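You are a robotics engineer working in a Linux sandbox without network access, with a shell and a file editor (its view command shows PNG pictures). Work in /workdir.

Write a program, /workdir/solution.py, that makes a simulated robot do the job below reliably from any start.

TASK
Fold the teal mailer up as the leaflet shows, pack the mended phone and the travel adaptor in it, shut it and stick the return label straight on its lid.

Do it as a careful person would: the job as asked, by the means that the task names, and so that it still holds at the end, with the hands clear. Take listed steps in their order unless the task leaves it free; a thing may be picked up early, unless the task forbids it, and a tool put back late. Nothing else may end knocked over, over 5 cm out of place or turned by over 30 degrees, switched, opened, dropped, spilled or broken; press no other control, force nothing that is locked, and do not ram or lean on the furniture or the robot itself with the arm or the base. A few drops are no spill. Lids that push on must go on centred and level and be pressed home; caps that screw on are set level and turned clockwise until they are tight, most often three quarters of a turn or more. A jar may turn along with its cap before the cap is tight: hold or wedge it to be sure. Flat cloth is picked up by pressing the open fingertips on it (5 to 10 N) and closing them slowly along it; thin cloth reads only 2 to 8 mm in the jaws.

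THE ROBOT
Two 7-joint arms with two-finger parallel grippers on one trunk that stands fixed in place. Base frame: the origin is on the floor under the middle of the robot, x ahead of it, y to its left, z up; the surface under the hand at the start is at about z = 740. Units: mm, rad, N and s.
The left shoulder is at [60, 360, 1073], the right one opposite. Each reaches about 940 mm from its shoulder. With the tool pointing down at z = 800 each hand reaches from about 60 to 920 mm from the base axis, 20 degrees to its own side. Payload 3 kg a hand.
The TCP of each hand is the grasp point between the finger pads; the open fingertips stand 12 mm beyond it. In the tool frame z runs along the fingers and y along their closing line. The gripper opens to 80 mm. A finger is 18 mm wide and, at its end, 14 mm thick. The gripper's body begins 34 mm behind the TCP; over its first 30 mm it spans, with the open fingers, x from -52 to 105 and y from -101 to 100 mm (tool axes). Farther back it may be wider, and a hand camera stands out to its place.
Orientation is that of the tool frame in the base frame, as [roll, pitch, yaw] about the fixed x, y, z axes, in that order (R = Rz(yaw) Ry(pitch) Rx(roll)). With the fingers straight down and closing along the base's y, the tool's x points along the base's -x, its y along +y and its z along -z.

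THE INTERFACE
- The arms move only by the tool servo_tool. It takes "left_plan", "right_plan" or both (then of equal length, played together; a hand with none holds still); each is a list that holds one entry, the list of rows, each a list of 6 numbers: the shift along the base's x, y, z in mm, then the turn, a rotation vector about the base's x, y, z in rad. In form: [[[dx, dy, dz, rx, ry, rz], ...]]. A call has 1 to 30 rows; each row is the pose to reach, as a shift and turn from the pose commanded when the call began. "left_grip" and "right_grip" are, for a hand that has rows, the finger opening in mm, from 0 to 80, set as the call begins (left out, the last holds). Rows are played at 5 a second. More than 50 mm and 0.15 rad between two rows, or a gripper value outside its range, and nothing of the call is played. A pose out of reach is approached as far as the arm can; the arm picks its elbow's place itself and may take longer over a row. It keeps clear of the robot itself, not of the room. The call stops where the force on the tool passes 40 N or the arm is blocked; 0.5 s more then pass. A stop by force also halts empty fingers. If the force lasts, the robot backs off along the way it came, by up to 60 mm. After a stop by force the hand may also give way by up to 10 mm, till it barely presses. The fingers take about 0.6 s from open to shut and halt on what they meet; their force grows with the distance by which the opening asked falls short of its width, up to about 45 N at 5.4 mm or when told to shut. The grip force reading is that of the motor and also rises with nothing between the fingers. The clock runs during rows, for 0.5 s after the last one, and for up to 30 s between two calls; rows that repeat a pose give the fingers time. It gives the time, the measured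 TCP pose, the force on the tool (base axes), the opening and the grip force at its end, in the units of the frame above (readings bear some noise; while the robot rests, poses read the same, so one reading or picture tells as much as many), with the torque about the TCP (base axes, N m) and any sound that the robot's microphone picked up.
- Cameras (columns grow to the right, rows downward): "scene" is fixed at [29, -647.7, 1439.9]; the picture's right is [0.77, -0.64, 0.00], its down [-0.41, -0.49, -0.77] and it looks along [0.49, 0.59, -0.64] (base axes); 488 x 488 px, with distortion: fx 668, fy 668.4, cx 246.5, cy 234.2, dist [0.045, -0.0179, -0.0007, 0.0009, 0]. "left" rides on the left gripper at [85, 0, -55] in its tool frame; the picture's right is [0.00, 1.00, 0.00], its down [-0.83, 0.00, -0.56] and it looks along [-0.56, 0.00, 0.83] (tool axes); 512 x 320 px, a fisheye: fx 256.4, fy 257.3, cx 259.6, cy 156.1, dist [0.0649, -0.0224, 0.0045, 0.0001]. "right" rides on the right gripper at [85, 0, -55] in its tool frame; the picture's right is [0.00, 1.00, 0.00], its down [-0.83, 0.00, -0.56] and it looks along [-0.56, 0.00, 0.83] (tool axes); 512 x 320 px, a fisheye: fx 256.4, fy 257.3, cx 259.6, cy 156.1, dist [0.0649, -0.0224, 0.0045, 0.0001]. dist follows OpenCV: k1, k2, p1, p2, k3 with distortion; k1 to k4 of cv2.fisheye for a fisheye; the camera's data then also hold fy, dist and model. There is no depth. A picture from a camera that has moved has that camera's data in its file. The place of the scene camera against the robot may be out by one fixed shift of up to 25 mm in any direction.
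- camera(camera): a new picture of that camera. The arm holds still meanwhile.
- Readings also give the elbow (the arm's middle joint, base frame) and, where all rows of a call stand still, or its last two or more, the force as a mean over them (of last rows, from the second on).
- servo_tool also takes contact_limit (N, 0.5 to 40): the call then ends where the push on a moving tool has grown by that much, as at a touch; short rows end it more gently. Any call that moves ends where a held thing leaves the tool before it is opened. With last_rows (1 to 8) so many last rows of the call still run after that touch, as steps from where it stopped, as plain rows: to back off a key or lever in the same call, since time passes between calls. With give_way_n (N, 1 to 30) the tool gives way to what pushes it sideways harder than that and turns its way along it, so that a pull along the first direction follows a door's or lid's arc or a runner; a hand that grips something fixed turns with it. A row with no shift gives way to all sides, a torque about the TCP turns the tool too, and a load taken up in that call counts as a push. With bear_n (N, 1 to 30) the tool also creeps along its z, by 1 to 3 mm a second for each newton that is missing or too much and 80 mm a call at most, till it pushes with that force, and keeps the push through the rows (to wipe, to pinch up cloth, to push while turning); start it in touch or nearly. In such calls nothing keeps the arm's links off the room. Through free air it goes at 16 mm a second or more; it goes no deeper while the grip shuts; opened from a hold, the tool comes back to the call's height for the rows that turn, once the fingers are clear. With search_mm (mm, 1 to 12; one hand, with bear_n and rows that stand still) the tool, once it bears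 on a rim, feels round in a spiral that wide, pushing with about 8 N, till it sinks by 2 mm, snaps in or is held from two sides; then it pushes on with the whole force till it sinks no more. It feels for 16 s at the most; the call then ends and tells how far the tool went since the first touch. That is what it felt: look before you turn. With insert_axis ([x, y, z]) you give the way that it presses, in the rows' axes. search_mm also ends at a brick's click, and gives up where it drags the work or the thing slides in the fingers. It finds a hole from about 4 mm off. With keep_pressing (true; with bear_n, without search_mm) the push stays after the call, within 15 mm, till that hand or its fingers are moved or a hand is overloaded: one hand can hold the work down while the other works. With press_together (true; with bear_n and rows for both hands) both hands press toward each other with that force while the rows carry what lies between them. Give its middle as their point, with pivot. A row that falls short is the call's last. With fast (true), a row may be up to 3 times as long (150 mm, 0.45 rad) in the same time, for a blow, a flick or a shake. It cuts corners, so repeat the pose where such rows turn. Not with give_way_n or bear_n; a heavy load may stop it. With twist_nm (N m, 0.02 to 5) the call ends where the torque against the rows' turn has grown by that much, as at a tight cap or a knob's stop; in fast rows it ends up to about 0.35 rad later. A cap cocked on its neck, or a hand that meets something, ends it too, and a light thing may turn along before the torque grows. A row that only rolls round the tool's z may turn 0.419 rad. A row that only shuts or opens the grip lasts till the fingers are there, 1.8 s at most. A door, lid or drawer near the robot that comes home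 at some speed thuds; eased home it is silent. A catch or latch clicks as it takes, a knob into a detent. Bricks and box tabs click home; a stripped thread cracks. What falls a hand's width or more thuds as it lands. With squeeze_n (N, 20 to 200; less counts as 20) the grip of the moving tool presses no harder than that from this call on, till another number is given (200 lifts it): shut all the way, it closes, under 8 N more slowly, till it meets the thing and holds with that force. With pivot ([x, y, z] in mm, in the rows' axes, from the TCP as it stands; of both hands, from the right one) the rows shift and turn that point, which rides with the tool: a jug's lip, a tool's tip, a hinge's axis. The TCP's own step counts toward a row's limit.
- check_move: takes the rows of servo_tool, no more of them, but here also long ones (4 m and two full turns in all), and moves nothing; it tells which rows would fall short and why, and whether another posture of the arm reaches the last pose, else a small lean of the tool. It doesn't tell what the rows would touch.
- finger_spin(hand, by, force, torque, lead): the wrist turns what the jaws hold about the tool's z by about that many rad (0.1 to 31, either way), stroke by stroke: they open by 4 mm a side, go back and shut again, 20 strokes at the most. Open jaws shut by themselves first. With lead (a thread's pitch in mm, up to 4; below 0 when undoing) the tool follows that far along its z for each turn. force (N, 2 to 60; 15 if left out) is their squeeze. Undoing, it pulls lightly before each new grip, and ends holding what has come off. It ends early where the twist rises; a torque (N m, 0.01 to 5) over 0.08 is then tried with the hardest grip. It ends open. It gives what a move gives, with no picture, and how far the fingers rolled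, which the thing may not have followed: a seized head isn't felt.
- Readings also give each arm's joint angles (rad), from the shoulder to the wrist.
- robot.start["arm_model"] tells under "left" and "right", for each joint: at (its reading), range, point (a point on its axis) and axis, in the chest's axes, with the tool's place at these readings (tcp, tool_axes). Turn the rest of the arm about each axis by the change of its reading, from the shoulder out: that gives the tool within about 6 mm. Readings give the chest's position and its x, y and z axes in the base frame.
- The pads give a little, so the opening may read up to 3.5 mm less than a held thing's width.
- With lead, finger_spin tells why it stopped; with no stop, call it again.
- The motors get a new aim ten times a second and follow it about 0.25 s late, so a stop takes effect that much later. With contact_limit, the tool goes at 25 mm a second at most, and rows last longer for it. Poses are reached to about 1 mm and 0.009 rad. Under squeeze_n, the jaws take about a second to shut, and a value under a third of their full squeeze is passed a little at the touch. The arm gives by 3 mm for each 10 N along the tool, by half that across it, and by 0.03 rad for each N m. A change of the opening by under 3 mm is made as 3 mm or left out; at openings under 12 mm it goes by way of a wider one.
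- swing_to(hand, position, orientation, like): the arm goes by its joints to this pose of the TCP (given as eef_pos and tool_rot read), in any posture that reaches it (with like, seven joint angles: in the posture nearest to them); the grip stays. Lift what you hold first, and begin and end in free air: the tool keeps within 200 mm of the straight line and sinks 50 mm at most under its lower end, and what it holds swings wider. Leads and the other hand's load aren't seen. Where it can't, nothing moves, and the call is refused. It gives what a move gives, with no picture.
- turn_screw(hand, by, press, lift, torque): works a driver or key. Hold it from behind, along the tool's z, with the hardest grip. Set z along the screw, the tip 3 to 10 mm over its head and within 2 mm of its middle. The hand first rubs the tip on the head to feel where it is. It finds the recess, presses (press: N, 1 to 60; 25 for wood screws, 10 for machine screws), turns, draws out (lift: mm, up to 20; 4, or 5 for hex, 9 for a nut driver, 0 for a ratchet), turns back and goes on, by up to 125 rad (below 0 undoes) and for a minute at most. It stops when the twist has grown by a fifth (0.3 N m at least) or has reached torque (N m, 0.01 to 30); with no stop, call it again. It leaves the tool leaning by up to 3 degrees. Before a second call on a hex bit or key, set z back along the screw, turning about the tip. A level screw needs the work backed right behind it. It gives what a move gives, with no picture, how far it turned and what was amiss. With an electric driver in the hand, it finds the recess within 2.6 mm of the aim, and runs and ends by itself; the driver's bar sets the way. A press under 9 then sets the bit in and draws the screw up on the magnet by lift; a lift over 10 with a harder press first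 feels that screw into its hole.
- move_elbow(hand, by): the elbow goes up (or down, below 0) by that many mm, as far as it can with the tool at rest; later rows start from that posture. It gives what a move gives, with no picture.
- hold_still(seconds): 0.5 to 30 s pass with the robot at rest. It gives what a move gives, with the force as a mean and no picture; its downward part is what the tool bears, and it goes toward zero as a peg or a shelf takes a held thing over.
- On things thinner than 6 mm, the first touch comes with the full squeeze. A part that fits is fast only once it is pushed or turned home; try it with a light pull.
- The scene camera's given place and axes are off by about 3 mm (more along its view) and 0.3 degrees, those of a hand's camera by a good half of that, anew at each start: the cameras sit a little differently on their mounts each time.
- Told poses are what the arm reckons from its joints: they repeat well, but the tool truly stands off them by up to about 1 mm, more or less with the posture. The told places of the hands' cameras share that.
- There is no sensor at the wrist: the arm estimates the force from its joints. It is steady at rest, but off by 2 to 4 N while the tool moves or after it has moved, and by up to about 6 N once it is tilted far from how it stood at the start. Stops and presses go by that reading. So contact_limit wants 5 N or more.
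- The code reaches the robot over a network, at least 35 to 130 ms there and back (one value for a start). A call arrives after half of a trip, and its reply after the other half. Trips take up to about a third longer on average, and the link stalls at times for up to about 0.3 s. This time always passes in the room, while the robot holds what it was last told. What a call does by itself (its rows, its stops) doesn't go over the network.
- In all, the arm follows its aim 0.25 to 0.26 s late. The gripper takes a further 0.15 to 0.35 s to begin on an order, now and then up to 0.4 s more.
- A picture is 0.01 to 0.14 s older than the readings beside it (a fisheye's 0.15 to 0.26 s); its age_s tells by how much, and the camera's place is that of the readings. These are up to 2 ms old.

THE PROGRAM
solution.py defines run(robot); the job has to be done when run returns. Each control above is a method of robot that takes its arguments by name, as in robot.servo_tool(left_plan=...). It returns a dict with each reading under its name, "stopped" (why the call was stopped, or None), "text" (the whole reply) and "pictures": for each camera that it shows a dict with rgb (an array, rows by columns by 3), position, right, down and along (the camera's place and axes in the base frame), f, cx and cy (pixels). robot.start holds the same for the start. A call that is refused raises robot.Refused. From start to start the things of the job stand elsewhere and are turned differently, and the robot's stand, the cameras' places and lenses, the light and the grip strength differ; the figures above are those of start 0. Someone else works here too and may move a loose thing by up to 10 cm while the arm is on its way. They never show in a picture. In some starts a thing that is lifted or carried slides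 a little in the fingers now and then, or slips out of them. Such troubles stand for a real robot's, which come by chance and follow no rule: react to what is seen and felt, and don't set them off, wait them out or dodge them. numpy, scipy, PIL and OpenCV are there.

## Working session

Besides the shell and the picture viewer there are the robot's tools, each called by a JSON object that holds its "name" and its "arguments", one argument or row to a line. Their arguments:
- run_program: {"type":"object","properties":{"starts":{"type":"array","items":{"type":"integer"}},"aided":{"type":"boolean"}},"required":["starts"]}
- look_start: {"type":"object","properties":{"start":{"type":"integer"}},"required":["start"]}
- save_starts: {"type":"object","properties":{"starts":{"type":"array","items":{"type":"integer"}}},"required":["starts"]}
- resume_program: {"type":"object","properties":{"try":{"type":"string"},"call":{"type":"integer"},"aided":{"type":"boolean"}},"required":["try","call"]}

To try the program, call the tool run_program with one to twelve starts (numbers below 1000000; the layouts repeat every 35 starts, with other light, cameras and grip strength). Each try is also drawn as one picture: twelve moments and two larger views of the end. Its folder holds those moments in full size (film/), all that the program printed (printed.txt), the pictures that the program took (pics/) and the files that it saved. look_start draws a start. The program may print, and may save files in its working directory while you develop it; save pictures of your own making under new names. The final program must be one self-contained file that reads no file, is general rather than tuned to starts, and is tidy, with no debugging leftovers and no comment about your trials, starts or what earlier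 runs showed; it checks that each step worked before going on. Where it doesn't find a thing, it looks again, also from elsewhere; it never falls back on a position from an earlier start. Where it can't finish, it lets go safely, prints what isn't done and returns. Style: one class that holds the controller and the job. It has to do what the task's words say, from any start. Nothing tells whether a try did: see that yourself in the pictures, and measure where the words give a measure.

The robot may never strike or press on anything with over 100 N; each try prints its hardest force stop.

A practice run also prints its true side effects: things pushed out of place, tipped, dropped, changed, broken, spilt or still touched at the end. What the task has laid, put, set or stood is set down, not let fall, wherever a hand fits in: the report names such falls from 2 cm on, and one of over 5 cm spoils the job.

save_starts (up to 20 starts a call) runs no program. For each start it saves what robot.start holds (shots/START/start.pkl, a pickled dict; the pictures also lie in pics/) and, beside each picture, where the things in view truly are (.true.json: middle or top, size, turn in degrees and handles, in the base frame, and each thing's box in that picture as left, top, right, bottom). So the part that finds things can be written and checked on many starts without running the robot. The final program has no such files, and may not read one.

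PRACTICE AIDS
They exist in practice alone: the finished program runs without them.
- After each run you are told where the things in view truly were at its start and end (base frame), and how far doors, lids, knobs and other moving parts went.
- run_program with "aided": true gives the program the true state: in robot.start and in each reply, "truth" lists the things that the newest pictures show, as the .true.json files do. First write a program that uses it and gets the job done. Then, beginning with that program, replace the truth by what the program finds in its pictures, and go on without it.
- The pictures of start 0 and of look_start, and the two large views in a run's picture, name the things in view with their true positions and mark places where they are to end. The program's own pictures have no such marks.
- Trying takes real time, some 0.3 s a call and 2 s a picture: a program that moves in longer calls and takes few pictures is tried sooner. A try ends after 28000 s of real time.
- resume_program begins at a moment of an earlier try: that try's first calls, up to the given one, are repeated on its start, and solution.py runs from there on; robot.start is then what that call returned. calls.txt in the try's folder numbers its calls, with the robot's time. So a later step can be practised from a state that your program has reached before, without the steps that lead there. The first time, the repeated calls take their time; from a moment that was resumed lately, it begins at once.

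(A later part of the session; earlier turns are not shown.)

{"name": "run_program", "arguments": {
  "starts": [1027,1033,1039,1043,1044,1045,1046,1047,1049,1050,1051,1052]
}}

```text
start 1027: the program ran to its end; ended at 1246 s after 706 calls; force stops 5, the hardest at 60 N; side effects: none; picture: runs/143_start1027/film.png
truly, at the start (base frame, mm): teal mailer middle [488.0, 53.0, 741.0], turned -80.0 degrees; mended phone middle [695.0, 410.0, 748.0], turned 159.0 degrees; teal mailer inside top [492.0, 54.0, 743.0], turned -80.0 degrees; travel adaptor middle [565.0, 344.0, 751.0], turned 178.0 degrees; return label middle [672.0, -184.0, 815.0], turned -115.0 degrees; teal mailer right inner wall middle [522.0, -133.0, 741.0], turned to -0.0 degrees (shut 90.0, open 0.0); teal mailer right wall top middle [516.0, -100.0, 741.0], turned to -0.0 degrees (shut 90.0, open 0.0); teal mailer right outer wall middle [510.0, -65.0, 741.0], turned to -0.0 degrees (shut 90.0, open 0.0); teal mailer right back ear middle [588.0, -38.0, 741.0], turned to 0.0 degrees (shut 90.0, open 0.0); teal mailer right front ear middle [427.0, -68.0, 741.0], turned to -0.0 degrees (shut 90.0, open 0.0); label feeder middle [719.0, -206.0, 777.0], turned -115.0 degrees; teal mailer right lid wing middle [668.0, -16.0, 741.0], turned to 0.0 degrees (shut 90.0, open 0.0); teal mailer back wall middle [570.0, 68.0, 741.0], turned to -0.0 degrees (shut 90.0, open 0.0); teal mailer front wall middle [407.0, 38.0, 741.0], turned to 0.0 degrees (shut 90.0, open 0.0); teal mailer left inner wall middle [455.0, 239.0, 741.0], turned to -0.0 degrees (shut 90.0, open 0.0); teal mailer left wall top middle [461.0, 205.0, 741.0], turned to -0.0 degrees (shut 90.0, open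 0.0)
truly, at the end (base frame, mm): teal mailer middle [534.0, 138.0, 741.0], turned -91.0 degrees; return label middle [531.0, 120.0, 804.0], turned -91.0 degrees; teal mailer left wall top middle [536.0, 224.0, 805.0], turned to 89.0 degrees (shut 90.0, open 0.0); teal mailer left outer wall middle [536.0, 227.0, 773.0], turned to 89.6 degrees (shut 90.0, open 0.0); teal mailer left lid wing middle [537.0, 215.0, 779.0], turned to 90.4 degrees (shut 90.0, open 0.0); teal mailer left inner wall middle [536.0, 220.0, 774.0], turned to 90.4 degrees (shut 90.0, open 0.0); label feeder middle [719.0, -205.0, 777.0], turned -115.0 degrees; teal mailer lid middle [534.0, 138.0, 802.0], turned to 91.5 degrees (shut 90.0, open 0.0); teal mailer back wall middle [585.0, 137.0, 773.0], turned to 91.2 degrees (shut 90.0, open 0.0); teal mailer front wall middle [482.0, 139.0, 773.0], turned to 89.2 degrees (shut 90.0, open 0.0); teal mailer tuck flap middle [485.0, 139.0, 772.0], turned to 88.1 degrees (shut 90.0, open 0.0); teal mailer right wall top middle [532.0, 53.0, 805.0], turned to 89.8 degrees (shut 90.0, open 0.0); teal mailer right outer wall middle [532.0, 50.0, 773.0], turned to 89.6 degrees (shut 90.0, open 0.0); laptop disk middle [568.0, -525.0, 797.0], turned 0.0 degrees; teal mailer right inner wall middle [532.0, 57.0, 774.0], turned to 89.5 degrees (shut 90.0, open 0.0); teal mailer right lid wing middle [534.0, 61.0, 779.0], turned to 89.8 degrees (shut 90.0, open 0.0)
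truly, parts that move: teal mailer right inner wall turns from 90 (shut) to 0 (open) degrees: -0 at the start, -0 to 112 on the way, 89.5 at the end; teal mailer right wall top turns from 90 (shut) to 0 (open) degrees: -0 at the start, -0 to 90.3 on the way, 89.8 at the end; teal mailer right outer wall turns from 90 (shut) to 0 (open) degrees: -0 at the start, -0.6 to 90.4 on the way, 89.6 at the end; teal mailer right back ear turns from 90 (shut) to 0 (open) degrees: 0 at the start, -0.1 to 142.9 on the way, 89.5 at the end; teal mailer right front ear turns from 90 (shut) to 0 (open) degrees: -0 at the start, -0.1 to 138.8 on the way, 89.4 at the end; teal mailer right lid wing turns from 90 (shut) to 0 (open) degrees: 0 at the start, -13.5 to 172 on the way, 89.8 at the end; teal mailer back wall turns from 90 (shut) to 0 (open) degrees: -0 at the start, -0 to 135.9 on the way, 91.2 at the end; teal mailer front wall turns from 90 (shut) to 0 (open) degrees: 0 at the start, 0 to 123.2 on the way, 89.2 at the end
The mailer is folded, packed, shut and labelled.

start 1033: the program ran to its end; ended at 1175 s after 705 calls; force stops 3, the hardest at 59 N; side effects: none; picture: runs/143_start1033/film.png
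truly, at the start (base frame, mm): teal mailer middle [627.0, 129.0, 741.0], turned -161.0 degrees; mended phone middle [738.0, 386.0, 748.0], turned -52.0 degrees; teal mailer inside top [628.0, 126.0, 743.0], turned -161.0 degrees; travel adaptor middle [432.0, 356.0, 751.0], turned -173.0 degrees; return label middle [591.0, -208.0, 815.0], turned -98.0 degrees; teal mailer right lid wing middle [587.0, -59.0, 741.0], turned to 0.0 degrees (shut 90.0, open 0.0); teal mailer right back ear middle [552.0, 17.0, 741.0], turned to 0.0 degrees (shut 90.0, open 0.0); teal mailer right wall top middle [481.0, 78.0, 741.0], turned to -0.0 degrees (shut 90.0, open 0.0); teal mailer right outer wall middle [514.0, 90.0, 741.0], turned to -0.0 degrees (shut 90.0, open 0.0); teal mailer right inner wall middle [449.0, 67.0, 741.0], turned to -0.0 degrees (shut 90.0, open 0.0); teal mailer lid middle [681.0, -26.0, 741.0], turned to -0.0 degrees (shut 90.0, open 0.0); teal mailer back wall middle [654.0, 51.0, 741.0], turned to -0.0 degrees (shut 90.0, open 0.0); label feeder middle [642.0, -215.0, 777.0], turned -98.0 degrees; teal mailer right front ear middle [498.0, 171.0, 741.0], turned to -0.0 degrees (shut 90.0, open 0.0); teal mailer tuck flap middle [707.0, -99.0, 741.0], turned to -0.0 degrees (shut 90.0, open 0.0); teal mailer front wall middle [599.0, 207.0, 741.0], turned to 0.0 degrees (shut 90.0, open 0.0)
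truly, at the end (base frame, mm): teal mailer middle [532.0, 97.0, 741.0], turned -93.0 degrees; return label middle [533.0, 81.0, 804.0], turned -93.0 degrees; label feeder middle [641.0, -215.0, 777.0], turned -98.0 degrees; teal mailer left wall top middle [536.0, 182.0, 805.0], turned to 89.3 degrees (shut 90.0, open 0.0); teal mailer left outer wall middle [536.0, 186.0, 773.0], turned to 89.6 degrees (shut 90.0, open 0.0); teal mailer left lid wing middle [537.0, 173.0, 779.0], turned to 93.8 degrees (shut 90.0, open 0.0); teal mailer left inner wall middle [536.0, 178.0, 774.0], turned to 90.0 degrees (shut 90.0, open 0.0); teal mailer lid middle [532.0, 97.0, 802.0], turned to 91.5 degrees (shut 90.0, open 0.0); teal mailer right wall top middle [528.0, 12.0, 805.0], turned to 88.9 degrees (shut 90.0, open 0.0); teal mailer front wall middle [480.0, 100.0, 773.0], turned to 89.2 degrees (shut 90.0, open 0.0); teal mailer tuck flap middle [483.0, 100.0, 772.0], turned to 88.1 degrees (shut 90.0, open 0.0); teal mailer back wall middle [583.0, 95.0, 773.0], turned to 91.2 degrees (shut 90.0, open 0.0); laptop disk middle [568.0, -525.0, 797.0], turned 0.0 degrees; teal mailer right outer wall middle [528.0, 9.0, 773.0], turned to 89.6 degrees (shut 90.0, open 0.0); teal mailer right inner wall middle [528.0, 16.0, 774.0], turned to 90.4 degrees (shut 90.0, open 0.0); teal mailer right lid wing middle [530.0, 20.0, 779.0], turned to 89.8 degrees (shut 90.0, open 0.0)
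truly, parts that move: teal mailer right lid wing turns from 90 (shut) to 0 (open) degrees: 0 at the start, -13.6 to 172 on the way, 89.8 at the end; teal mailer right back ear turns from 90 (shut) to 0 (open) degrees: 0 at the start, -0.9 to 143.8 on the way, 89.5 at the end; teal mailer right wall top turns from 90 (shut) to 0 (open) degrees: -0 at the start, -0 to 89.3 on the way, 88.9 at the end; teal mailer right outer wall turns from 90 (shut) to 0 (open) degrees: -0 at the start, -1.9 to 90.4 on the way, 89.6 at the end; teal mailer right inner wall turns from 90 (shut) to 0 (open) degrees: -0 at the start, -0 to 111.2 on the way, 90.4 at the end; teal mailer lid turns from 90 (shut) to 0 (open) degrees: -0 at the start, -65.9 to 91.5 on the way, 91.5 at the end; teal mailer back wall turns from 90 (shut) to 0 (open) degrees: -0 at the start, -0 to 137.5 on the way, 91.2 at the end; teal mailer right front ear turns from 90 (shut) to 0 (open) degrees: -0 at the start, -1.3 to 134.9 on the way, 89.4 at the end
The mailer is folded, packed, shut and labelled.

start 1039: the program ran to its end; ended at 1087 s after 676 calls; force stops 0; side effects: none; picture: runs/143_start1039/film.png
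truly, at the start (base frame, mm): teal mailer middle [448.0, 14.0, 741.0], turned -108.0 degrees; mended phone middle [617.0, 235.0, 748.0], turned -118.0 degrees; teal mailer inside top [452.0, 13.0, 743.0], turned -108.0 degrees; travel adaptor middle [721.0, 362.0, 751.0], turned -3.0 degrees; return label middle [626.0, -360.0, 815.0], turned -86.0 degrees; label feeder middle [677.0, -357.0, 777.0], turned -86.0 degrees; teal mailer left inner wall middle [506.0, 194.0, 741.0], turned to -0.0 degrees (shut 90.0, open 0.0); teal mailer left wall top middle [496.0, 161.0, 741.0], turned to -0.0 degrees (shut 90.0, open 0.0); teal mailer right lid wing middle [574.0, -132.0, 741.0], turned to 0.0 degrees (shut 90.0, open 0.0); teal mailer left back ear middle [559.0, 91.0, 741.0], turned to 0.0 degrees (shut 90.0, open 0.0); teal mailer left lid wing middle [635.0, 59.0, 741.0], turned to 0.0 degrees (shut 90.0, open 0.0); teal mailer left outer wall middle [485.0, 128.0, 741.0], turned to -0.0 degrees (shut 90.0, open 0.0); teal mailer right back ear middle [493.0, -113.0, 741.0], turned to 0.0 degrees (shut 90.0, open 0.0); teal mailer right inner wall middle [390.0, -166.0, 741.0], turned to -0.0 degrees (shut 90.0, open 0.0); teal mailer right wall top middle [401.0, -133.0, 741.0], turned to -0.0 degrees (shut 90.0, open 0.0); teal mailer tuck flap middle [679.0, -60.0, 741.0], turned to -0.0 degrees (shut 90.0, open 0.0)
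truly, at the end (base frame, mm): teal mailer middle [529.0, 70.0, 741.0], turned -92.0 degrees; return label middle [527.0, 52.0, 804.0], turned -91.0 degrees; teal mailer left wall top middle [532.0, 155.0, 805.0], turned to 89.7 degrees (shut 90.0, open 0.0); label feeder middle [676.0, -356.0, 777.0], turned -85.0 degrees; teal mailer left outer wall middle [533.0, 159.0, 773.0], turned to 89.6 degrees (shut 90.0, open 0.0); teal mailer left lid wing middle [534.0, 147.0, 779.0], turned to 90.8 degrees (shut 90.0, open 0.0); teal mailer left inner wall middle [532.0, 152.0, 774.0], turned to 89.6 degrees (shut 90.0, open 0.0); teal mailer right wall top middle [526.0, -15.0, 805.0], turned to 90.0 degrees (shut 90.0, open 0.0); teal mailer lid middle [530.0, 70.0, 802.0], turned to 91.5 degrees (shut 90.0, open 0.0); teal mailer right outer wall middle [526.0, -18.0, 773.0], turned to 89.6 degrees (shut 90.0, open 0.0); teal mailer right inner wall middle [526.0, -11.0, 774.0], turned to 89.4 degrees (shut 90.0, open 0.0); teal mailer right lid wing middle [528.0, -7.0, 779.0], turned to 90.4 degrees (shut 90.0, open 0.0); teal mailer back wall middle [580.0, 68.0, 773.0], turned to 91.2 degrees (shut 90.0, open 0.0); teal mailer front wall middle [477.0, 72.0, 773.0], turned to 89.2 degrees (shut 90.0, open 0.0); teal mailer tuck flap middle [480.0, 72.0, 772.0], turned to 88.1 degrees (shut 90.0, open 0.0); laptop disk middle [518.0, -575.0, 797.0], turned 0.0 degrees
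truly, parts that move: teal mailer left inner wall turns from 90 (shut) to 0 (open) degrees: -0 at the start, -0 to 110 on the way, 89.6 at the end; teal mailer left wall top turns from 90 (shut) to 0 (open) degrees: -0 at the start, -0 to 99.5 on the way, 89.7 at the end; teal mailer right lid wing turns from 90 (shut) to 0 (open) degrees: 0 at the start, -14.1 to 172 on the way, 90.4 at the end; teal mailer left back ear turns from 90 (shut) to 0 (open) degrees: 0 at the start, -0.3 to 143.8 on the way, 89.5 at the end; teal mailer left lid wing turns from 90 (shut) to 0 (open) degrees: 0 at the start, -15.3 to 172 on the way, 90.8 at the end; teal mailer left outer wall turns from 90 (shut) to 0 (open) degrees: -0 at the start, -0 to 90.4 on the way, 89.6 at the end; teal mailer right back ear turns from 90 (shut) to 0 (open) degrees: 0 at the start, -2.3 to 145.1 on the way, 89.5 at the end; teal mailer right inner wall turns from 90 (shut) to 0 (open) degrees: -0 at the start, -0.2 to 113 on the way, 89.4 at the end
The mailer is folded, packed, shut and labelled.

start 1043: the program ran to its end; ended at 1159 s after 702 calls; force stops 4, the hardest at 59 N; side effects: none; picture: runs/143_start1043/film.png
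truly, at the start (base frame, mm): teal mailer middle [587.0, 8.0, 741.0], turned -19.0 degrees; mended phone middle [800.0, 267.0, 748.0], turned 174.0 degrees; teal mailer inside top [588.0, 12.0, 743.0], turned -19.0 degrees; travel adaptor middle [445.0, 183.0, 751.0], turned 131.0 degrees; return label middle [537.0, -401.0, 815.0], turned -51.0 degrees; label feeder middle [577.0, -368.0, 777.0], turned -51.0 degrees; teal mailer right front ear middle [662.0, -104.0, 741.0], turned to -0.0 degrees (shut 90.0, open 0.0); teal mailer left lid wing middle [546.0, 196.0, 741.0], turned to 0.0 degrees (shut 90.0, open 0.0); teal mailer front wall middle [560.0, -70.0, 741.0], turned to 0.0 degrees (shut 90.0, open 0.0); teal mailer left back ear middle [512.0, 121.0, 741.0], turned to 0.0 degrees (shut 90.0, open 0.0); teal mailer tuck flap middle [666.0, 237.0, 741.0], turned to -0.0 degrees (shut 90.0, open 0.0); teal mailer lid middle [641.0, 164.0, 741.0], turned to -0.0 degrees (shut 90.0, open 0.0); teal mailer right outer wall middle [700.0, -31.0, 741.0], turned to -0.0 degrees (shut 90.0, open 0.0); teal mailer right wall top middle [733.0, -42.0, 741.0], turned to -0.0 degrees (shut 90.0, open 0.0); teal mailer right inner wall middle [765.0, -53.0, 741.0], turned to -0.0 degrees (shut 90.0, open 0.0); teal mailer back wall middle [614.0, 87.0, 741.0], turned to -0.0 degrees (shut 90.0, open 0.0)
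truly, at the end (base frame, mm): teal mailer middle [533.0, 71.0, 741.0], turned -91.0 degrees; return label middle [533.0, 53.0, 804.0], turned -91.0 degrees; label feeder middle [575.0, -369.0, 777.0], turned -50.0 degrees; teal mailer left wall top middle [535.0, 156.0, 804.0], turned to 90.7 degrees (shut 90.0, open 0.0); teal mailer left outer wall middle [535.0, 159.0, 773.0], turned to 89.6 degrees (shut 90.0, open 0.0); teal mailer left lid wing middle [536.0, 147.0, 779.0], turned to 91.3 degrees (shut 90.0, open 0.0); teal mailer left inner wall middle [534.0, 152.0, 774.0], turned to 88.7 degrees (shut 90.0, open 0.0); teal mailer right wall top middle [531.0, -15.0, 805.0], turned to 89.7 degrees (shut 90.0, open 0.0); teal mailer lid middle [533.0, 71.0, 802.0], turned to 91.5 degrees (shut 90.0, open 0.0); teal mailer right outer wall middle [531.0, -18.0, 773.0], turned to 89.6 degrees (shut 90.0, open 0.0); teal mailer right inner wall middle [531.0, -11.0, 774.0], turned to 89.6 degrees (shut 90.0, open 0.0); teal mailer right lid wing middle [533.0, -6.0, 779.0], turned to 90.4 degrees (shut 90.0, open 0.0); teal mailer back wall middle [584.0, 70.0, 773.0], turned to 91.2 degrees (shut 90.0, open 0.0); teal mailer front wall middle [481.0, 72.0, 773.0], turned to 89.2 degrees (shut 90.0, open 0.0); teal mailer tuck flap middle [484.0, 71.0, 772.0], turned to 88.1 degrees (shut 90.0, open 0.0); laptop disk middle [568.0, -575.0, 797.0], turned 0.0 degrees
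truly, parts that move: teal mailer right front ear turns from 90 (shut) to 0 (open) degrees: -0 at the start, -0.3 to 136.2 on the way, 89.4 at the end; teal mailer left lid wing turns from 90 (shut) to 0 (open) degrees: 0 at the start, -14.1 to 172 on the way, 91.3 at the end; teal mailer front wall turns from 90 (shut) to 0 (open) degrees: 0 at the start, -1.9 to 123.8 on the way, 89.2 at the end; teal mailer left back ear turns from 90 (shut) to 0 (open) degrees: 0 at the start, 0 to 145.1 on the way, 89.5 at the end; teal mailer tuck flap turns from 90 (shut) to 0 (open) degrees: -0 at the start, -0 to 119.6 on the way, 88.1 at the end; teal mailer lid turns from 90 (shut) to 0 (open) degrees: -0 at the start, -65.5 to 91.5 on the way, 91.5 at the end; teal mailer right outer wall turns from 90 (shut) to 0 (open) degrees: -0 at the start, -1.7 to 90.3 on the way, 89.6 at the end; teal mailer right wall top turns from 90 (shut) to 0 (open) degrees: -0 at the start, -0.2 to 91.5 on the way, 89.7 at the end
Trouble while trying to fold the front wall: stopped in row 4 (left hand): the force on the tool passed its limit at 40 N (the readings are from after the stop); the commanded pose is now the measured one
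The mailer is folded, packed, shut and labelled.

start 1044: the program ran to its end; ended at 1210 s after 722 calls; force stops 4, the hardest at 54 N; side effects: none; picture: runs/143_start1044/film.png
truly, at the start (base frame, mm): teal mailer middle [461.0, 113.0, 741.0], turned -80.0 degrees; mended phone middle [670.0, 395.0, 748.0], turned 2.0 degrees; teal mailer inside top [465.0, 114.0, 743.0], turned -80.0 degrees; travel adaptor middle [566.0, 511.0, 751.0], turned 177.0 degrees; return label middle [552.0, -272.0, 815.0], turned -72.0 degrees; teal mailer right inner wall middle [494.0, -73.0, 741.0], turned to -0.0 degrees (shut 90.0, open 0.0); teal mailer right wall top middle [488.0, -39.0, 741.0], turned to -0.0 degrees (shut 90.0, open 0.0); teal mailer right outer wall middle [482.0, -5.0, 741.0], turned to -0.0 degrees (shut 90.0, open 0.0); teal mailer right front ear middle [399.0, -7.0, 741.0], turned to -0.0 degrees (shut 90.0, open 0.0); teal mailer right back ear middle [560.0, 22.0, 741.0], turned to 0.0 degrees (shut 90.0, open 0.0); teal mailer left inner wall middle [428.0, 299.0, 741.0], turned to -0.0 degrees (shut 90.0, open 0.0); teal mailer left wall top middle [433.0, 266.0, 741.0], turned to -0.0 degrees (shut 90.0, open 0.0); teal mailer left back ear middle [522.0, 233.0, 741.0], turned to 0.0 degrees (shut 90.0, open 0.0); teal mailer left outer wall middle [440.0, 231.0, 741.0], turned to -0.0 degrees (shut 90.0, open 0.0); label feeder middle [600.0, -256.0, 777.0], turned -72.0 degrees; teal mailer right lid wing middle [640.0, 44.0, 741.0], turned to 0.0 degrees (shut 90.0, open 0.0)
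truly, at the end (base frame, mm): teal mailer middle [530.0, 78.0, 741.0], turned -93.0 degrees; return label middle [530.0, 59.0, 804.0], turned -91.0 degrees; label feeder middle [599.0, -256.0, 777.0], turned -71.0 degrees; teal mailer left wall top middle [534.0, 163.0, 805.0], turned to 89.2 degrees (shut 90.0, open 0.0); teal mailer left outer wall middle [534.0, 167.0, 773.0], turned to 89.6 degrees (shut 90.0, open 0.0); teal mailer left lid wing middle [535.0, 154.0, 779.0], turned to 91.7 degrees (shut 90.0, open 0.0); teal mailer left inner wall middle [534.0, 159.0, 774.0], turned to 90.1 degrees (shut 90.0, open 0.0); laptop disk middle [518.0, -475.0, 797.0], turned 0.0 degrees; teal mailer right wall top middle [526.0, -7.0, 805.0], turned to 89.5 degrees (shut 90.0, open 0.0); teal mailer lid middle [530.0, 78.0, 802.0], turned to 91.5 degrees (shut 90.0, open 0.0); drive stand middle [518.0, -475.0, 754.0], turned 0.0 degrees; teal mailer right outer wall middle [526.0, -10.0, 773.0], turned to 89.6 degrees (shut 90.0, open 0.0); teal mailer right lid wing middle [528.0, 1.0, 779.0], turned to 89.7 degrees (shut 90.0, open 0.0); teal mailer right inner wall middle [527.0, -3.0, 774.0], turned to 89.8 degrees (shut 90.0, open 0.0); teal mailer back wall middle [581.0, 76.0, 773.0], turned to 91.2 degrees (shut 90.0, open 0.0); teal mailer front wall middle [478.0, 80.0, 773.0], turned to 89.2 degrees (shut 90.0, open 0.0)
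truly, parts that move: teal mailer right inner wall turns from 90 (shut) to 0 (open) degrees: -0 at the start, -0 to 112 on the way, 89.8 at the end; teal mailer right wall top turns from 90 (shut) to 0 (open) degrees: -0 at the start, -0 to 90 on the way, 89.5 at the end; teal mailer right outer wall turns from 90 (shut) to 0 (open) degrees: -0 at the start, -1.4 to 90.4 on the way, 89.6 at the end; teal mailer right front ear turns from 90 (shut) to 0 (open) degrees: -0 at the start, -0.2 to 137.8 on the way, 89.4 at the end; teal mailer right back ear turns from 90 (shut) to 0 (open) degrees: 0 at the start, -0.6 to 144.4 on the way, 89.5 at the end; teal mailer left inner wall turns from 90 (shut) to 0 (open) degrees: -0 at the start, -0 to 110.8 on the way, 90.1 at the end; teal mailer left wall top turns from 90 (shut) to 0 (open) degrees: -0 at the start, -0 to 99.5 on the way, 89.2 at the end; teal mailer left back ear turns from 90 (shut) to 0 (open) degrees: 0 at the start, -0.4 to 145.7 on the way, 89.5 at the end
The mailer is folded, packed, shut and labelled.

start 1045: the program ran to its end; ended at 1153 s after 707 calls; force stops 2, the hardest at 56 N; side effects: none; picture: runs/143_start1045/film.png
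truly, at the start (base frame, mm): teal mailer middle [484.0, -84.0, 741.0], turned -33.0 degrees; mended phone middle [456.0, 349.0, 748.0], turned -126.0 degrees; teal mailer inside top [486.0, -80.0, 743.0], turned -33.0 degrees; travel adaptor middle [666.0, 200.0, 751.0], turned -78.0 degrees; return label middle [649.0, -348.0, 815.0], turned -104.0 degrees; teal mailer right front ear middle [529.0, -211.0, 741.0], turned to -0.0 degrees (shut 90.0, open 0.0); teal mailer right outer wall middle [584.0, -149.0, 741.0], turned to -0.0 degrees (shut 90.0, open 0.0); teal mailer right wall top middle [614.0, -168.0, 741.0], turned to -0.0 degrees (shut 90.0, open 0.0); teal mailer right inner wall middle [642.0, -186.0, 741.0], turned to -0.0 degrees (shut 90.0, open 0.0); teal mailer front wall middle [439.0, -153.0, 741.0], turned to 0.0 degrees (shut 90.0, open 0.0); label feeder middle [699.0, -360.0, 777.0], turned -104.0 degrees; teal mailer tuck flap middle [615.0, 119.0, 741.0], turned to -0.0 degrees (shut 90.0, open 0.0); teal mailer right back ear middle [618.0, -74.0, 741.0], turned to 0.0 degrees (shut 90.0, open 0.0); teal mailer left lid wing middle [489.0, 109.0, 741.0], turned to 0.0 degrees (shut 90.0, open 0.0); teal mailer back wall middle [529.0, -14.0, 741.0], turned to -0.0 degrees (shut 90.0, open 0.0); teal mailer lid middle [573.0, 54.0, 741.0], turned to -0.0 degrees (shut 90.0, open 0.0)
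truly, at the end (base frame, mm): teal mailer middle [530.0, 74.0, 741.0], turned -92.0 degrees; return label middle [529.0, 55.0, 804.0], turned -91.0 degrees; teal mailer left wall top middle [532.0, 159.0, 804.0], turned to 90.5 degrees (shut 90.0, open 0.0); teal mailer left outer wall middle [533.0, 162.0, 773.0], turned to 89.6 degrees (shut 90.0, open 0.0); teal mailer left lid wing middle [534.0, 151.0, 779.0], turned to 90.4 degrees (shut 90.0, open 0.0); teal mailer left inner wall middle [532.0, 155.0, 774.0], turned to 88.8 degrees (shut 90.0, open 0.0); label feeder middle [698.0, -359.0, 777.0], turned -103.0 degrees; teal mailer right wall top middle [528.0, -11.0, 804.0], turned to 90.6 degrees (shut 90.0, open 0.0); teal mailer lid middle [530.0, 74.0, 802.0], turned to 91.5 degrees (shut 90.0, open 0.0); teal mailer right outer wall middle [527.0, -15.0, 773.0], turned to 89.6 degrees (shut 90.0, open 0.0); teal mailer right inner wall middle [528.0, -7.0, 774.0], turned to 88.8 degrees (shut 90.0, open 0.0); teal mailer right lid wing middle [529.0, -3.0, 779.0], turned to 89.9 degrees (shut 90.0, open 0.0); teal mailer back wall middle [581.0, 73.0, 773.0], turned to 91.2 degrees (shut 90.0, open 0.0); teal mailer front wall middle [478.0, 75.0, 773.0], turned to 89.2 degrees (shut 90.0, open 0.0); teal mailer tuck flap middle [481.0, 75.0, 772.0], turned to 88.1 degrees (shut 90.0, open 0.0); mailer leaflet middle [916.0, -141.0, 873.0], turned -95.0 degrees
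truly, parts that move: teal mailer right front ear turns from 90 (shut) to 0 (open) degrees: -0 at the start, -0.6 to 135.3 on the way, 89.4 at the end; teal mailer right outer wall turns from 90 (shut) to 0 (open) degrees: -0 at the start, -1.7 to 90.4 on the way, 89.6 at the end; teal mailer right wall top turns from 90 (shut) to 0 (open) degrees: -0 at the start, -0.1 to 97.3 on the way, 90.6 at the end; teal mailer right inner wall turns from 90 (shut) to 0 (open) degrees: -0 at the start, -0.2 to 112.1 on the way, 88.8 at the end; teal mailer front wall turns from 90 (shut) to 0 (open) degrees: 0 at the start, -1.4 to 123.2 on the way, 89.2 at the end; teal mailer tuck flap turns from 90 (shut) to 0 (open) degrees: -0 at the start, -0 to 123.8 on the way, 88.1 at the end; teal mailer right back ear turns from 90 (shut) to 0 (open) degrees: 0 at the start, -1.2 to 144.7 on the way, 89.5 at the end; teal mailer left lid wing turns from 90 (shut) to 0 (open) degrees: 0 at the start, -15.2 to 172 on the way, 90.4 at the end
The mailer is folded, packed, shut and labelled.

start 1046: the program ran to its end; ended at 1165 s after 732 calls; force stops 3, the hardest at 59 N; side effects: none; picture: runs/143_start1046/film.png
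truly, at the start (base frame, mm): teal mailer middle [559.0, 95.0, 741.0], turned -85.0 degrees; mended phone middle [440.0, 311.0, 748.0], turned 17.0 degrees; teal mailer inside top [563.0, 95.0, 743.0], turned -85.0 degrees; travel adaptor middle [573.0, 496.0, 751.0], turned 6.0 degrees; return label middle [439.0, -282.0, 815.0], turned -62.0 degrees; teal mailer right front ear middle [488.0, -20.0, 741.0], turned to -0.0 degrees (shut 90.0, open 0.0); teal mailer right outer wall middle [570.0, -25.0, 741.0], turned to -0.0 degrees (shut 90.0, open 0.0); teal mailer right wall top middle [573.0, -59.0, 741.0], turned to -0.0 degrees (shut 90.0, open 0.0); teal mailer right inner wall middle [576.0, -93.0, 741.0], turned to -0.0 degrees (shut 90.0, open 0.0); teal mailer left inner wall middle [542.0, 283.0, 741.0], turned to -0.0 degrees (shut 90.0, open 0.0); teal mailer front wall middle [477.0, 87.0, 741.0], turned to 0.0 degrees (shut 90.0, open 0.0); teal mailer left wall top middle [545.0, 249.0, 741.0], turned to -0.0 degrees (shut 90.0, open 0.0); teal mailer right back ear middle [650.0, -5.0, 741.0], turned to 0.0 degrees (shut 90.0, open 0.0); label feeder middle [484.0, -258.0, 777.0], turned -62.0 degrees; teal mailer left outer wall middle [548.0, 214.0, 741.0], turned to -0.0 degrees (shut 90.0, open 0.0); teal mailer left front ear middle [468.0, 195.0, 741.0], turned to -0.0 degrees (shut 90.0, open 0.0)
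truly, at the end (base frame, mm): teal mailer middle [534.0, 75.0, 741.0], turned -91.0 degrees; return label middle [536.0, 54.0, 804.0], turned -90.0 degrees; label feeder middle [484.0, -258.0, 777.0], turned -62.0 degrees; teal mailer left wall top middle [535.0, 160.0, 805.0], turned to 88.9 degrees (shut 90.0, open 0.0); teal mailer left outer wall middle [535.0, 163.0, 773.0], turned to 89.6 degrees (shut 90.0, open 0.0); teal mailer left lid wing middle [537.0, 152.0, 779.0], turned to 90.5 degrees (shut 90.0, open 0.0); teal mailer left inner wall middle [535.0, 156.0, 774.0], turned to 90.4 degrees (shut 90.0, open 0.0); teal mailer right wall top middle [533.0, -10.0, 805.0], turned to 89.3 degrees (shut 90.0, open 0.0); teal mailer lid middle [535.0, 75.0, 802.0], turned to 91.5 degrees (shut 90.0, open 0.0); laptop disk middle [518.0, -525.0, 797.0], turned 0.0 degrees; teal mailer right outer wall middle [533.0, -14.0, 773.0], turned to 89.6 degrees (shut 90.0, open 0.0); teal mailer right inner wall middle [533.0, -7.0, 774.0], turned to 90.1 degrees (shut 90.0, open 0.0); teal mailer right lid wing middle [535.0, -2.0, 779.0], turned to 90.1 degrees (shut 90.0, open 0.0); teal mailer back wall middle [585.0, 74.0, 773.0], turned to 91.2 degrees (shut 90.0, open 0.0); teal mailer front wall middle [482.0, 76.0, 773.0], turned to 89.2 degrees (shut 90.0, open 0.0); teal mailer tuck flap middle [485.0, 75.0, 772.0], turned to 88.1 degrees (shut 90.0, open 0.0)
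truly, parts that move: teal mailer right front ear turns from 90 (shut) to 0 (open) degrees: -0 at the start, -0.3 to 136.3 on the way, 89.4 at the end; teal mailer right outer wall turns from 90 (shut) to 0 (open) degrees: -0 at the start, -1.3 to 90.5 on the way, 89.6 at the end; teal mailer right wall top turns from 90 (shut) to 0 (open) degrees: -0 at the start, -0 to 90.3 on the way, 89.3 at the end; teal mailer right inner wall turns from 90 (shut) to 0 (open) degrees: -0 at the start, -0 to 122.5 on the way, 90.1 at the end; teal mailer left inner wall turns from 90 (shut) to 0 (open) degrees: -0 at the start, -0 to 110.3 on the way, 90.4 at the end; teal mailer front wall turns from 90 (shut) to 0 (open) degrees: 0 at the start, 0 to 121.9 on the way, 89.2 at the end; teal mailer left wall top turns from 90 (shut) to 0 (open) degrees: -0 at the start, -0 to 99.5 on the way, 88.9 at the end; teal mailer right back ear turns from 90 (shut) to 0 (open) degrees: 0 at the start, -0.5 to 145.3 on the way, 89.5 at the end
Trouble while trying to stick the label on: a pose is out of reach
The mailer is folded, packed, shut and labelled.

start 1047: the program ran to its end; ended at 1230 s after 743 calls; force stops 3, the hardest at 62 N; side effects: none; picture: runs/143_start1047/film.png
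truly, at the start (base frame, mm): teal mailer middle [699.0, 90.0, 741.0], turned 35.0 degrees; mended phone middle [757.0, 345.0, 748.0], turned 82.0 degrees; teal mailer inside top [697.0, 93.0, 743.0], turned 35.0 degrees; travel adaptor middle [541.0, 404.0, 751.0], turned 147.0 degrees; return label middle [521.0, -281.0, 815.0], turned -114.0 degrees; teal mailer tuck flap middle [559.0, 287.0, 741.0], turned to -0.0 degrees (shut 90.0, open 0.0); label feeder middle [567.0, -302.0, 777.0], turned -114.0 degrees; teal mailer lid middle [604.0, 223.0, 741.0], turned to -0.0 degrees (shut 90.0, open 0.0); teal mailer right lid wing middle [685.0, 281.0, 741.0], turned to 0.0 degrees (shut 90.0, open 0.0); teal mailer left lid wing middle [522.0, 165.0, 741.0], turned to 0.0 degrees (shut 90.0, open 0.0); teal mailer left front ear middle [659.0, -39.0, 741.0], turned to -0.0 degrees (shut 90.0, open 0.0); teal mailer left inner wall middle [545.0, -20.0, 741.0], turned to -0.0 degrees (shut 90.0, open 0.0); teal mailer left wall top middle [573.0, 0.0, 741.0], turned to -0.0 degrees (shut 90.0, open 0.0); teal mailer left outer wall middle [601.0, 20.0, 741.0], turned to -0.0 degrees (shut 90.0, open 0.0); teal mailer back wall middle [651.0, 157.0, 741.0], turned to -0.0 degrees (shut 90.0, open 0.0); teal mailer right back ear middle [739.0, 218.0, 741.0], turned to 0.0 degrees (shut 90.0, open 0.0)
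truly, at the end (base frame, mm): teal mailer middle [531.0, 72.0, 741.0], turned -92.0 degrees; return label middle [531.0, 51.0, 804.0], turned -92.0 degrees; label feeder middle [567.0, -302.0, 777.0], turned -114.0 degrees; teal mailer left wall top middle [533.0, 157.0, 805.0], turned to 89.2 degrees (shut 90.0, open 0.0); teal mailer left outer wall middle [534.0, 161.0, 773.0], turned to 89.6 degrees (shut 90.0, open 0.0); teal mailer left lid wing middle [535.0, 149.0, 779.0], turned to 91.2 degrees (shut 90.0, open 0.0); teal mailer left inner wall middle [533.0, 154.0, 774.0], turned to 90.1 degrees (shut 90.0, open 0.0); teal mailer left front ear middle [504.0, 158.0, 772.0], turned to 89.4 degrees (shut 90.0, open 0.0); teal mailer right wall top middle [529.0, -13.0, 804.0], turned to 91.4 degrees (shut 90.0, open 0.0); teal mailer lid middle [531.0, 72.0, 802.0], turned to 91.5 degrees (shut 90.0, open 0.0); teal mailer right outer wall middle [529.0, -16.0, 773.0], turned to 89.6 degrees (shut 90.0, open 0.0); teal mailer right inner wall middle [529.0, -9.0, 774.0], turned to 87.9 degrees (shut 90.0, open 0.0); teal mailer right lid wing middle [530.0, -5.0, 779.0], turned to 90.3 degrees (shut 90.0, open 0.0); teal mailer back wall middle [582.0, 71.0, 773.0], turned to 91.2 degrees (shut 90.0, open 0.0); teal mailer front wall middle [479.0, 74.0, 773.0], turned to 89.3 degrees (shut 90.0, open 0.0); teal mailer tuck flap middle [482.0, 74.0, 772.0], turned to 88.1 degrees (shut 90.0, open 0.0)
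truly, parts that move: teal mailer tuck flap turns from 90 (shut) to 0 (open) degrees: -0 at the start, -0 to 121.5 on the way, 88.1 at the end; teal mailer lid turns from 90 (shut) to 0 (open) degrees: -0 at the start, -66 to 91.5 on the way, 91.5 at the end; teal mailer right lid wing turns from 90 (shut) to 0 (open) degrees: 0 at the start, -13.8 to 172 on the way, 90.3 at the end; teal mailer left lid wing turns from 90 (shut) to 0 (open) degrees: 0 at the start, -13.8 to 172 on the way, 91.2 at the end; teal mailer left front ear turns from 90 (shut) to 0 (open) degrees: -0 at the start, -0.3 to 147.2 on the way, 89.4 at the end; teal mailer left inner wall turns from 90 (shut) to 0 (open) degrees: -0 at the start, -0 to 111.2 on the way, 90.1 at the end; teal mailer left wall top turns from 90 (shut) to 0 (open) degrees: -0 at the start, -0 to 99.2 on the way, 89.2 at the end; teal mailer left outer wall turns from 90 (shut) to 0 (open) degrees: -0 at the start, -0 to 90.4 on the way, 89.6 at the end
The mailer is folded, packed, shut and labelled.

start 1049: the program ran to its end; ended at 1127 s after 679 calls; force stops 2, the hardest at 56 N; side effects: none; picture: runs/143_start1049/film.png
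truly, at the start (base frame, mm): teal mailer middle [553.0, 53.0, 741.0], turned -116.0 degrees; mended phone middle [717.0, 467.0, 748.0], turned 159.0 degrees; teal mailer inside top [557.0, 51.0, 743.0], turned -116.0 degrees; travel adaptor middle [838.0, 291.0, 751.0], turned 175.0 degrees; return label middle [775.0, -127.0, 815.0], turned -128.0 degrees; teal mailer right inner wall middle [470.0, -117.0, 741.0], turned to -0.0 degrees (shut 90.0, open 0.0); teal mailer right wall top middle [485.0, -86.0, 741.0], turned to -0.0 degrees (shut 90.0, open 0.0); teal mailer right back ear middle [579.0, -79.0, 741.0], turned to 0.0 degrees (shut 90.0, open 0.0); teal mailer right outer wall middle [500.0, -55.0, 741.0], turned to -0.0 degrees (shut 90.0, open 0.0); teal mailer right lid wing middle [657.0, -109.0, 741.0], turned to 0.0 degrees (shut 90.0, open 0.0); teal mailer right front ear middle [433.0, -8.0, 741.0], turned to -0.0 degrees (shut 90.0, open 0.0); teal mailer back wall middle [628.0, 17.0, 741.0], turned to -0.0 degrees (shut 90.0, open 0.0); teal mailer lid middle [701.0, -19.0, 741.0], turned to -0.0 degrees (shut 90.0, open 0.0); teal mailer front wall middle [479.0, 89.0, 741.0], turned to 0.0 degrees (shut 90.0, open 0.0); label feeder middle [816.0, -158.0, 777.0], turned -128.0 degrees; teal mailer tuck flap middle [771.0, -53.0, 741.0], turned to -0.0 degrees (shut 90.0, open 0.0)
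truly, at the end (base frame, mm): teal mailer middle [531.0, 187.0, 741.0], turned -92.0 degrees; return label middle [532.0, 166.0, 804.0], turned -92.0 degrees; teal mailer left wall top middle [534.0, 272.0, 804.0], turned to 91.2 degrees (shut 90.0, open 0.0); teal mailer left outer wall middle [534.0, 276.0, 773.0], turned to 89.6 degrees (shut 90.0, open 0.0); teal mailer left lid wing middle [535.0, 263.0, 779.0], turned to 92.4 degrees (shut 90.0, open 0.0); teal mailer left inner wall middle [534.0, 268.0, 774.0], turned to 88.2 degrees (shut 90.0, open 0.0); teal mailer lid middle [531.0, 187.0, 802.0], turned to 91.5 degrees (shut 90.0, open 0.0); teal mailer back wall middle [582.0, 185.0, 773.0], turned to 91.2 degrees (shut 90.0, open 0.0); teal mailer front wall middle [479.0, 189.0, 773.0], turned to 89.2 degrees (shut 90.0, open 0.0); teal mailer tuck flap middle [482.0, 189.0, 772.0], turned to 88.1 degrees (shut 90.0, open 0.0); teal mailer right wall top middle [528.0, 102.0, 805.0], turned to 89.9 degrees (shut 90.0, open 0.0); teal mailer right lid wing middle [530.0, 110.0, 779.0], turned to 90.3 degrees (shut 90.0, open 0.0); label feeder middle [815.0, -158.0, 777.0], turned -128.0 degrees; teal mailer right inner wall middle [528.0, 106.0, 774.0], turned to 89.5 degrees (shut 90.0, open 0.0); teal mailer right outer wall middle [528.0, 99.0, 773.0], turned to 89.6 degrees (shut 90.0, open 0.0); laptop disk middle [618.0, -525.0, 797.0], turned 0.0 degrees
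truly, parts that move: teal mailer right inner wall turns from 90 (shut) to 0 (open) degrees: -0 at the start, -0.1 to 114 on the way, 89.5 at the end; teal mailer right wall top turns from 90 (shut) to 0 (open) degrees: -0 at the start, -0.1 to 90.2 on the way, 89.9 at the end; teal mailer right back ear turns from 90 (shut) to 0 (open) degrees: 0 at the start, 0 to 140.8 on the way, 89.5 at the end; teal mailer right outer wall turns from 90 (shut) to 0 (open) degrees: -0 at the start, -0.4 to 90.4 on the way, 89.6 at the end; teal mailer right lid wing turns from 90 (shut) to 0 (open) degrees: 0 at the start, -14 to 172 on the way, 90.3 at the end; teal mailer right front ear turns from 90 (shut) to 0 (open) degrees: -0 at the start, -0.3 to 134.8 on the way, 89.4 at the end; teal mailer back wall turns from 90 (shut) to 0 (open) degrees: -0 at the start, -1.3 to 132.7 on the way, 91.2 at the end; teal mailer lid turns from 90 (shut) to 0 (open) degrees: -0 at the start, -65.1 to 91.5 on the way, 91.5 at the end
Trouble while trying to fold the right wing: a pose is out of reach
The mailer is folded, packed, shut and labelled.

start 1050: the program ran to its end; ended at 1148 s after 724 calls; force stops 1, the hardest at 48 N; side effects: none; picture: runs/143_start1050/film.png
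truly, at the start (base frame, mm): teal mailer middle [532.0, -63.0, 741.0], turned -57.0 degrees; mended phone middle [590.0, 217.0, 748.0], turned 65.0 degrees; teal mailer inside top [535.0, -61.0, 743.0], turned -57.0 degrees; travel adaptor middle [413.0, 291.0, 751.0], turned 74.0 degrees; return label middle [414.0, -383.0, 815.0], turned -66.0 degrees; teal mailer left lid wing middle [614.0, 111.0, 741.0], turned to 0.0 degrees (shut 90.0, open 0.0); teal mailer left back ear middle [541.0, 71.0, 741.0], turned to 0.0 degrees (shut 90.0, open 0.0); teal mailer tuck flap middle [734.0, 70.0, 741.0], turned to -0.0 degrees (shut 90.0, open 0.0); teal mailer lid middle [669.0, 27.0, 741.0], turned to -0.0 degrees (shut 90.0, open 0.0); teal mailer right inner wall middle [636.0, -221.0, 741.0], turned to -0.0 degrees (shut 90.0, open 0.0); teal mailer right wall top middle [617.0, -193.0, 741.0], turned to -0.0 degrees (shut 90.0, open 0.0); teal mailer right outer wall middle [598.0, -164.0, 741.0], turned to -0.0 degrees (shut 90.0, open 0.0); teal mailer right front ear middle [523.0, -198.0, 741.0], turned to -0.0 degrees (shut 90.0, open 0.0); teal mailer back wall middle [601.0, -18.0, 741.0], turned to -0.0 degrees (shut 90.0, open 0.0); teal mailer right back ear middle [659.0, -108.0, 741.0], turned to 0.0 degrees (shut 90.0, open 0.0); teal mailer left wall top middle [447.0, 66.0, 741.0], turned to -0.0 degrees (shut 90.0, open 0.0)
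truly, at the end (base frame, mm): teal mailer middle [530.0, 76.0, 741.0], turned -92.0 degrees; return label middle [531.0, 53.0, 804.0], turned -92.0 degrees; label feeder middle [460.0, -362.0, 777.0], turned -66.0 degrees; teal mailer left wall top middle [533.0, 161.0, 804.0], turned to 91.9 degrees (shut 90.0, open 0.0); teal mailer left outer wall middle [533.0, 164.0, 773.0], turned to 89.6 degrees (shut 90.0, open 0.0); teal mailer left lid wing middle [534.0, 152.0, 779.0], turned to 91.7 degrees (shut 90.0, open 0.0); teal mailer left inner wall middle [533.0, 157.0, 774.0], turned to 87.4 degrees (shut 90.0, open 0.0); teal mailer left front ear middle [504.0, 161.0, 772.0], turned to 89.4 degrees (shut 90.0, open 0.0); teal mailer right wall top middle [528.0, -10.0, 805.0], turned to 89.6 degrees (shut 90.0, open 0.0); teal mailer lid middle [531.0, 76.0, 802.0], turned to 91.5 degrees (shut 90.0, open 0.0); teal mailer right outer wall middle [528.0, -13.0, 773.0], turned to 89.6 degrees (shut 90.0, open 0.0); teal mailer right inner wall middle [528.0, -6.0, 774.0], turned to 89.7 degrees (shut 90.0, open 0.0); teal mailer right lid wing middle [530.0, -2.0, 779.0], turned to 89.7 degrees (shut 90.0, open 0.0); teal mailer back wall middle [581.0, 74.0, 773.0], turned to 91.2 degrees (shut 90.0, open 0.0); teal mailer front wall middle [478.0, 77.0, 773.0], turned to 89.2 degrees (shut 90.0, open 0.0); teal mailer tuck flap middle [481.0, 77.0, 772.0], turned to 88.1 degrees (shut 90.0, open 0.0)
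truly, parts that move: teal mailer left lid wing turns from 90 (shut) to 0 (open) degrees: 0 at the start, -14.3 to 172 on the way, 91.7 at the end; teal mailer left back ear turns from 90 (shut) to 0 (open) degrees: 0 at the start, 0 to 144.6 on the way, 89.5 at the end; teal mailer tuck flap turns from 90 (shut) to 0 (open) degrees: -0 at the start, -0 to 120.8 on the way, 88.1 at the end; teal mailer lid turns from 90 (shut) to 0 (open) degrees: -0 at the start, -65.7 to 91.5 on the way, 91.5 at the end; teal mailer right inner wall turns from 90 (shut) to 0 (open) degrees: -0 at the start, -0.1 to 123.1 on the way, 89.7 at the end; teal mailer right wall top turns from 90 (shut) to 0 (open) degrees: -0 at the start, -0 to 90.7 on the way, 89.6 at the end; teal mailer right outer wall turns from 90 (shut) to 0 (open) degrees: -0 at the start, -1.6 to 90.5 on the way, 89.6 at the end; teal mailer right front ear turns from 90 (shut) to 0 (open) degrees: -0 at the start, -0.2 to 135.6 on the way, 89.4 at the end
The mailer is folded, packed, shut and labelled.

start 1051: the program ran to its end; ended at 1220 s after 767 calls; force stops 2, the hardest at 59 N; side effects: none; picture: runs/143_start1051/film.png
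truly, at the start (base frame, mm): teal mailer middle [680.0, 85.0, 741.0], turned 14.0 degrees; mended phone middle [718.0, 457.0, 748.0], turned 59.0 degrees; teal mailer inside top [679.0, 89.0, 743.0], turned 14.0 degrees; travel adaptor middle [578.0, 438.0, 751.0], turned 134.0 degrees; return label middle [664.0, -221.0, 815.0], turned -106.0 degrees; teal mailer left lid wing middle [542.0, 219.0, 741.0], turned to 0.0 degrees (shut 90.0, open 0.0); teal mailer left front ear middle [596.0, -21.0, 741.0], turned to -0.0 degrees (shut 90.0, open 0.0); teal mailer front wall middle [701.0, 5.0, 741.0], turned to 0.0 degrees (shut 90.0, open 0.0); teal mailer tuck flap middle [620.0, 319.0, 741.0], turned to -0.0 degrees (shut 90.0, open 0.0); teal mailer left back ear middle [556.0, 137.0, 741.0], turned to 0.0 degrees (shut 90.0, open 0.0); teal mailer lid middle [639.0, 244.0, 741.0], turned to -0.0 degrees (shut 90.0, open 0.0); label feeder middle [713.0, -235.0, 777.0], turned -106.0 degrees; teal mailer left outer wall middle [564.0, 55.0, 741.0], turned to -0.0 degrees (shut 90.0, open 0.0); teal mailer left wall top middle [530.0, 46.0, 741.0], turned to -0.0 degrees (shut 90.0, open 0.0); teal mailer right front ear middle [804.0, 33.0, 741.0], turned to -0.0 degrees (shut 90.0, open 0.0); teal mailer left inner wall middle [497.0, 38.0, 741.0], turned to -0.0 degrees (shut 90.0, open 0.0)
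truly, at the end (base frame, mm): teal mailer middle [530.0, 98.0, 741.0], turned -92.0 degrees; return label middle [527.0, 79.0, 804.0], turned -92.0 degrees; teal mailer left wall top middle [534.0, 184.0, 805.0], turned to 89.8 degrees (shut 90.0, open 0.0); teal mailer left outer wall middle [534.0, 187.0, 773.0], turned to 89.6 degrees (shut 90.0, open 0.0); teal mailer left lid wing middle [535.0, 175.0, 779.0], turned to 90.0 degrees (shut 90.0, open 0.0); teal mailer left inner wall middle [533.0, 180.0, 774.0], turned to 89.6 degrees (shut 90.0, open 0.0); label feeder middle [713.0, -234.0, 777.0], turned -106.0 degrees; teal mailer lid middle [531.0, 98.0, 802.0], turned to 91.5 degrees (shut 90.0, open 0.0); teal mailer right wall top middle [527.0, 13.0, 805.0], turned to 89.3 degrees (shut 90.0, open 0.0); teal mailer back wall middle [581.0, 97.0, 773.0], turned to 91.2 degrees (shut 90.0, open 0.0); teal mailer front wall middle [479.0, 100.0, 773.0], turned to 89.2 degrees (shut 90.0, open 0.0); teal mailer tuck flap middle [482.0, 100.0, 772.0], turned to 88.1 degrees (shut 90.0, open 0.0); teal mailer right outer wall middle [527.0, 10.0, 773.0], turned to 89.6 degrees (shut 90.0, open 0.0); teal mailer right inner wall middle [527.0, 17.0, 774.0], turned to 90.1 degrees (shut 90.0, open 0.0); teal mailer right lid wing middle [529.0, 21.0, 779.0], turned to 89.8 degrees (shut 90.0, open 0.0); laptop disk middle [618.0, -525.0, 797.0], turned 0.0 degrees
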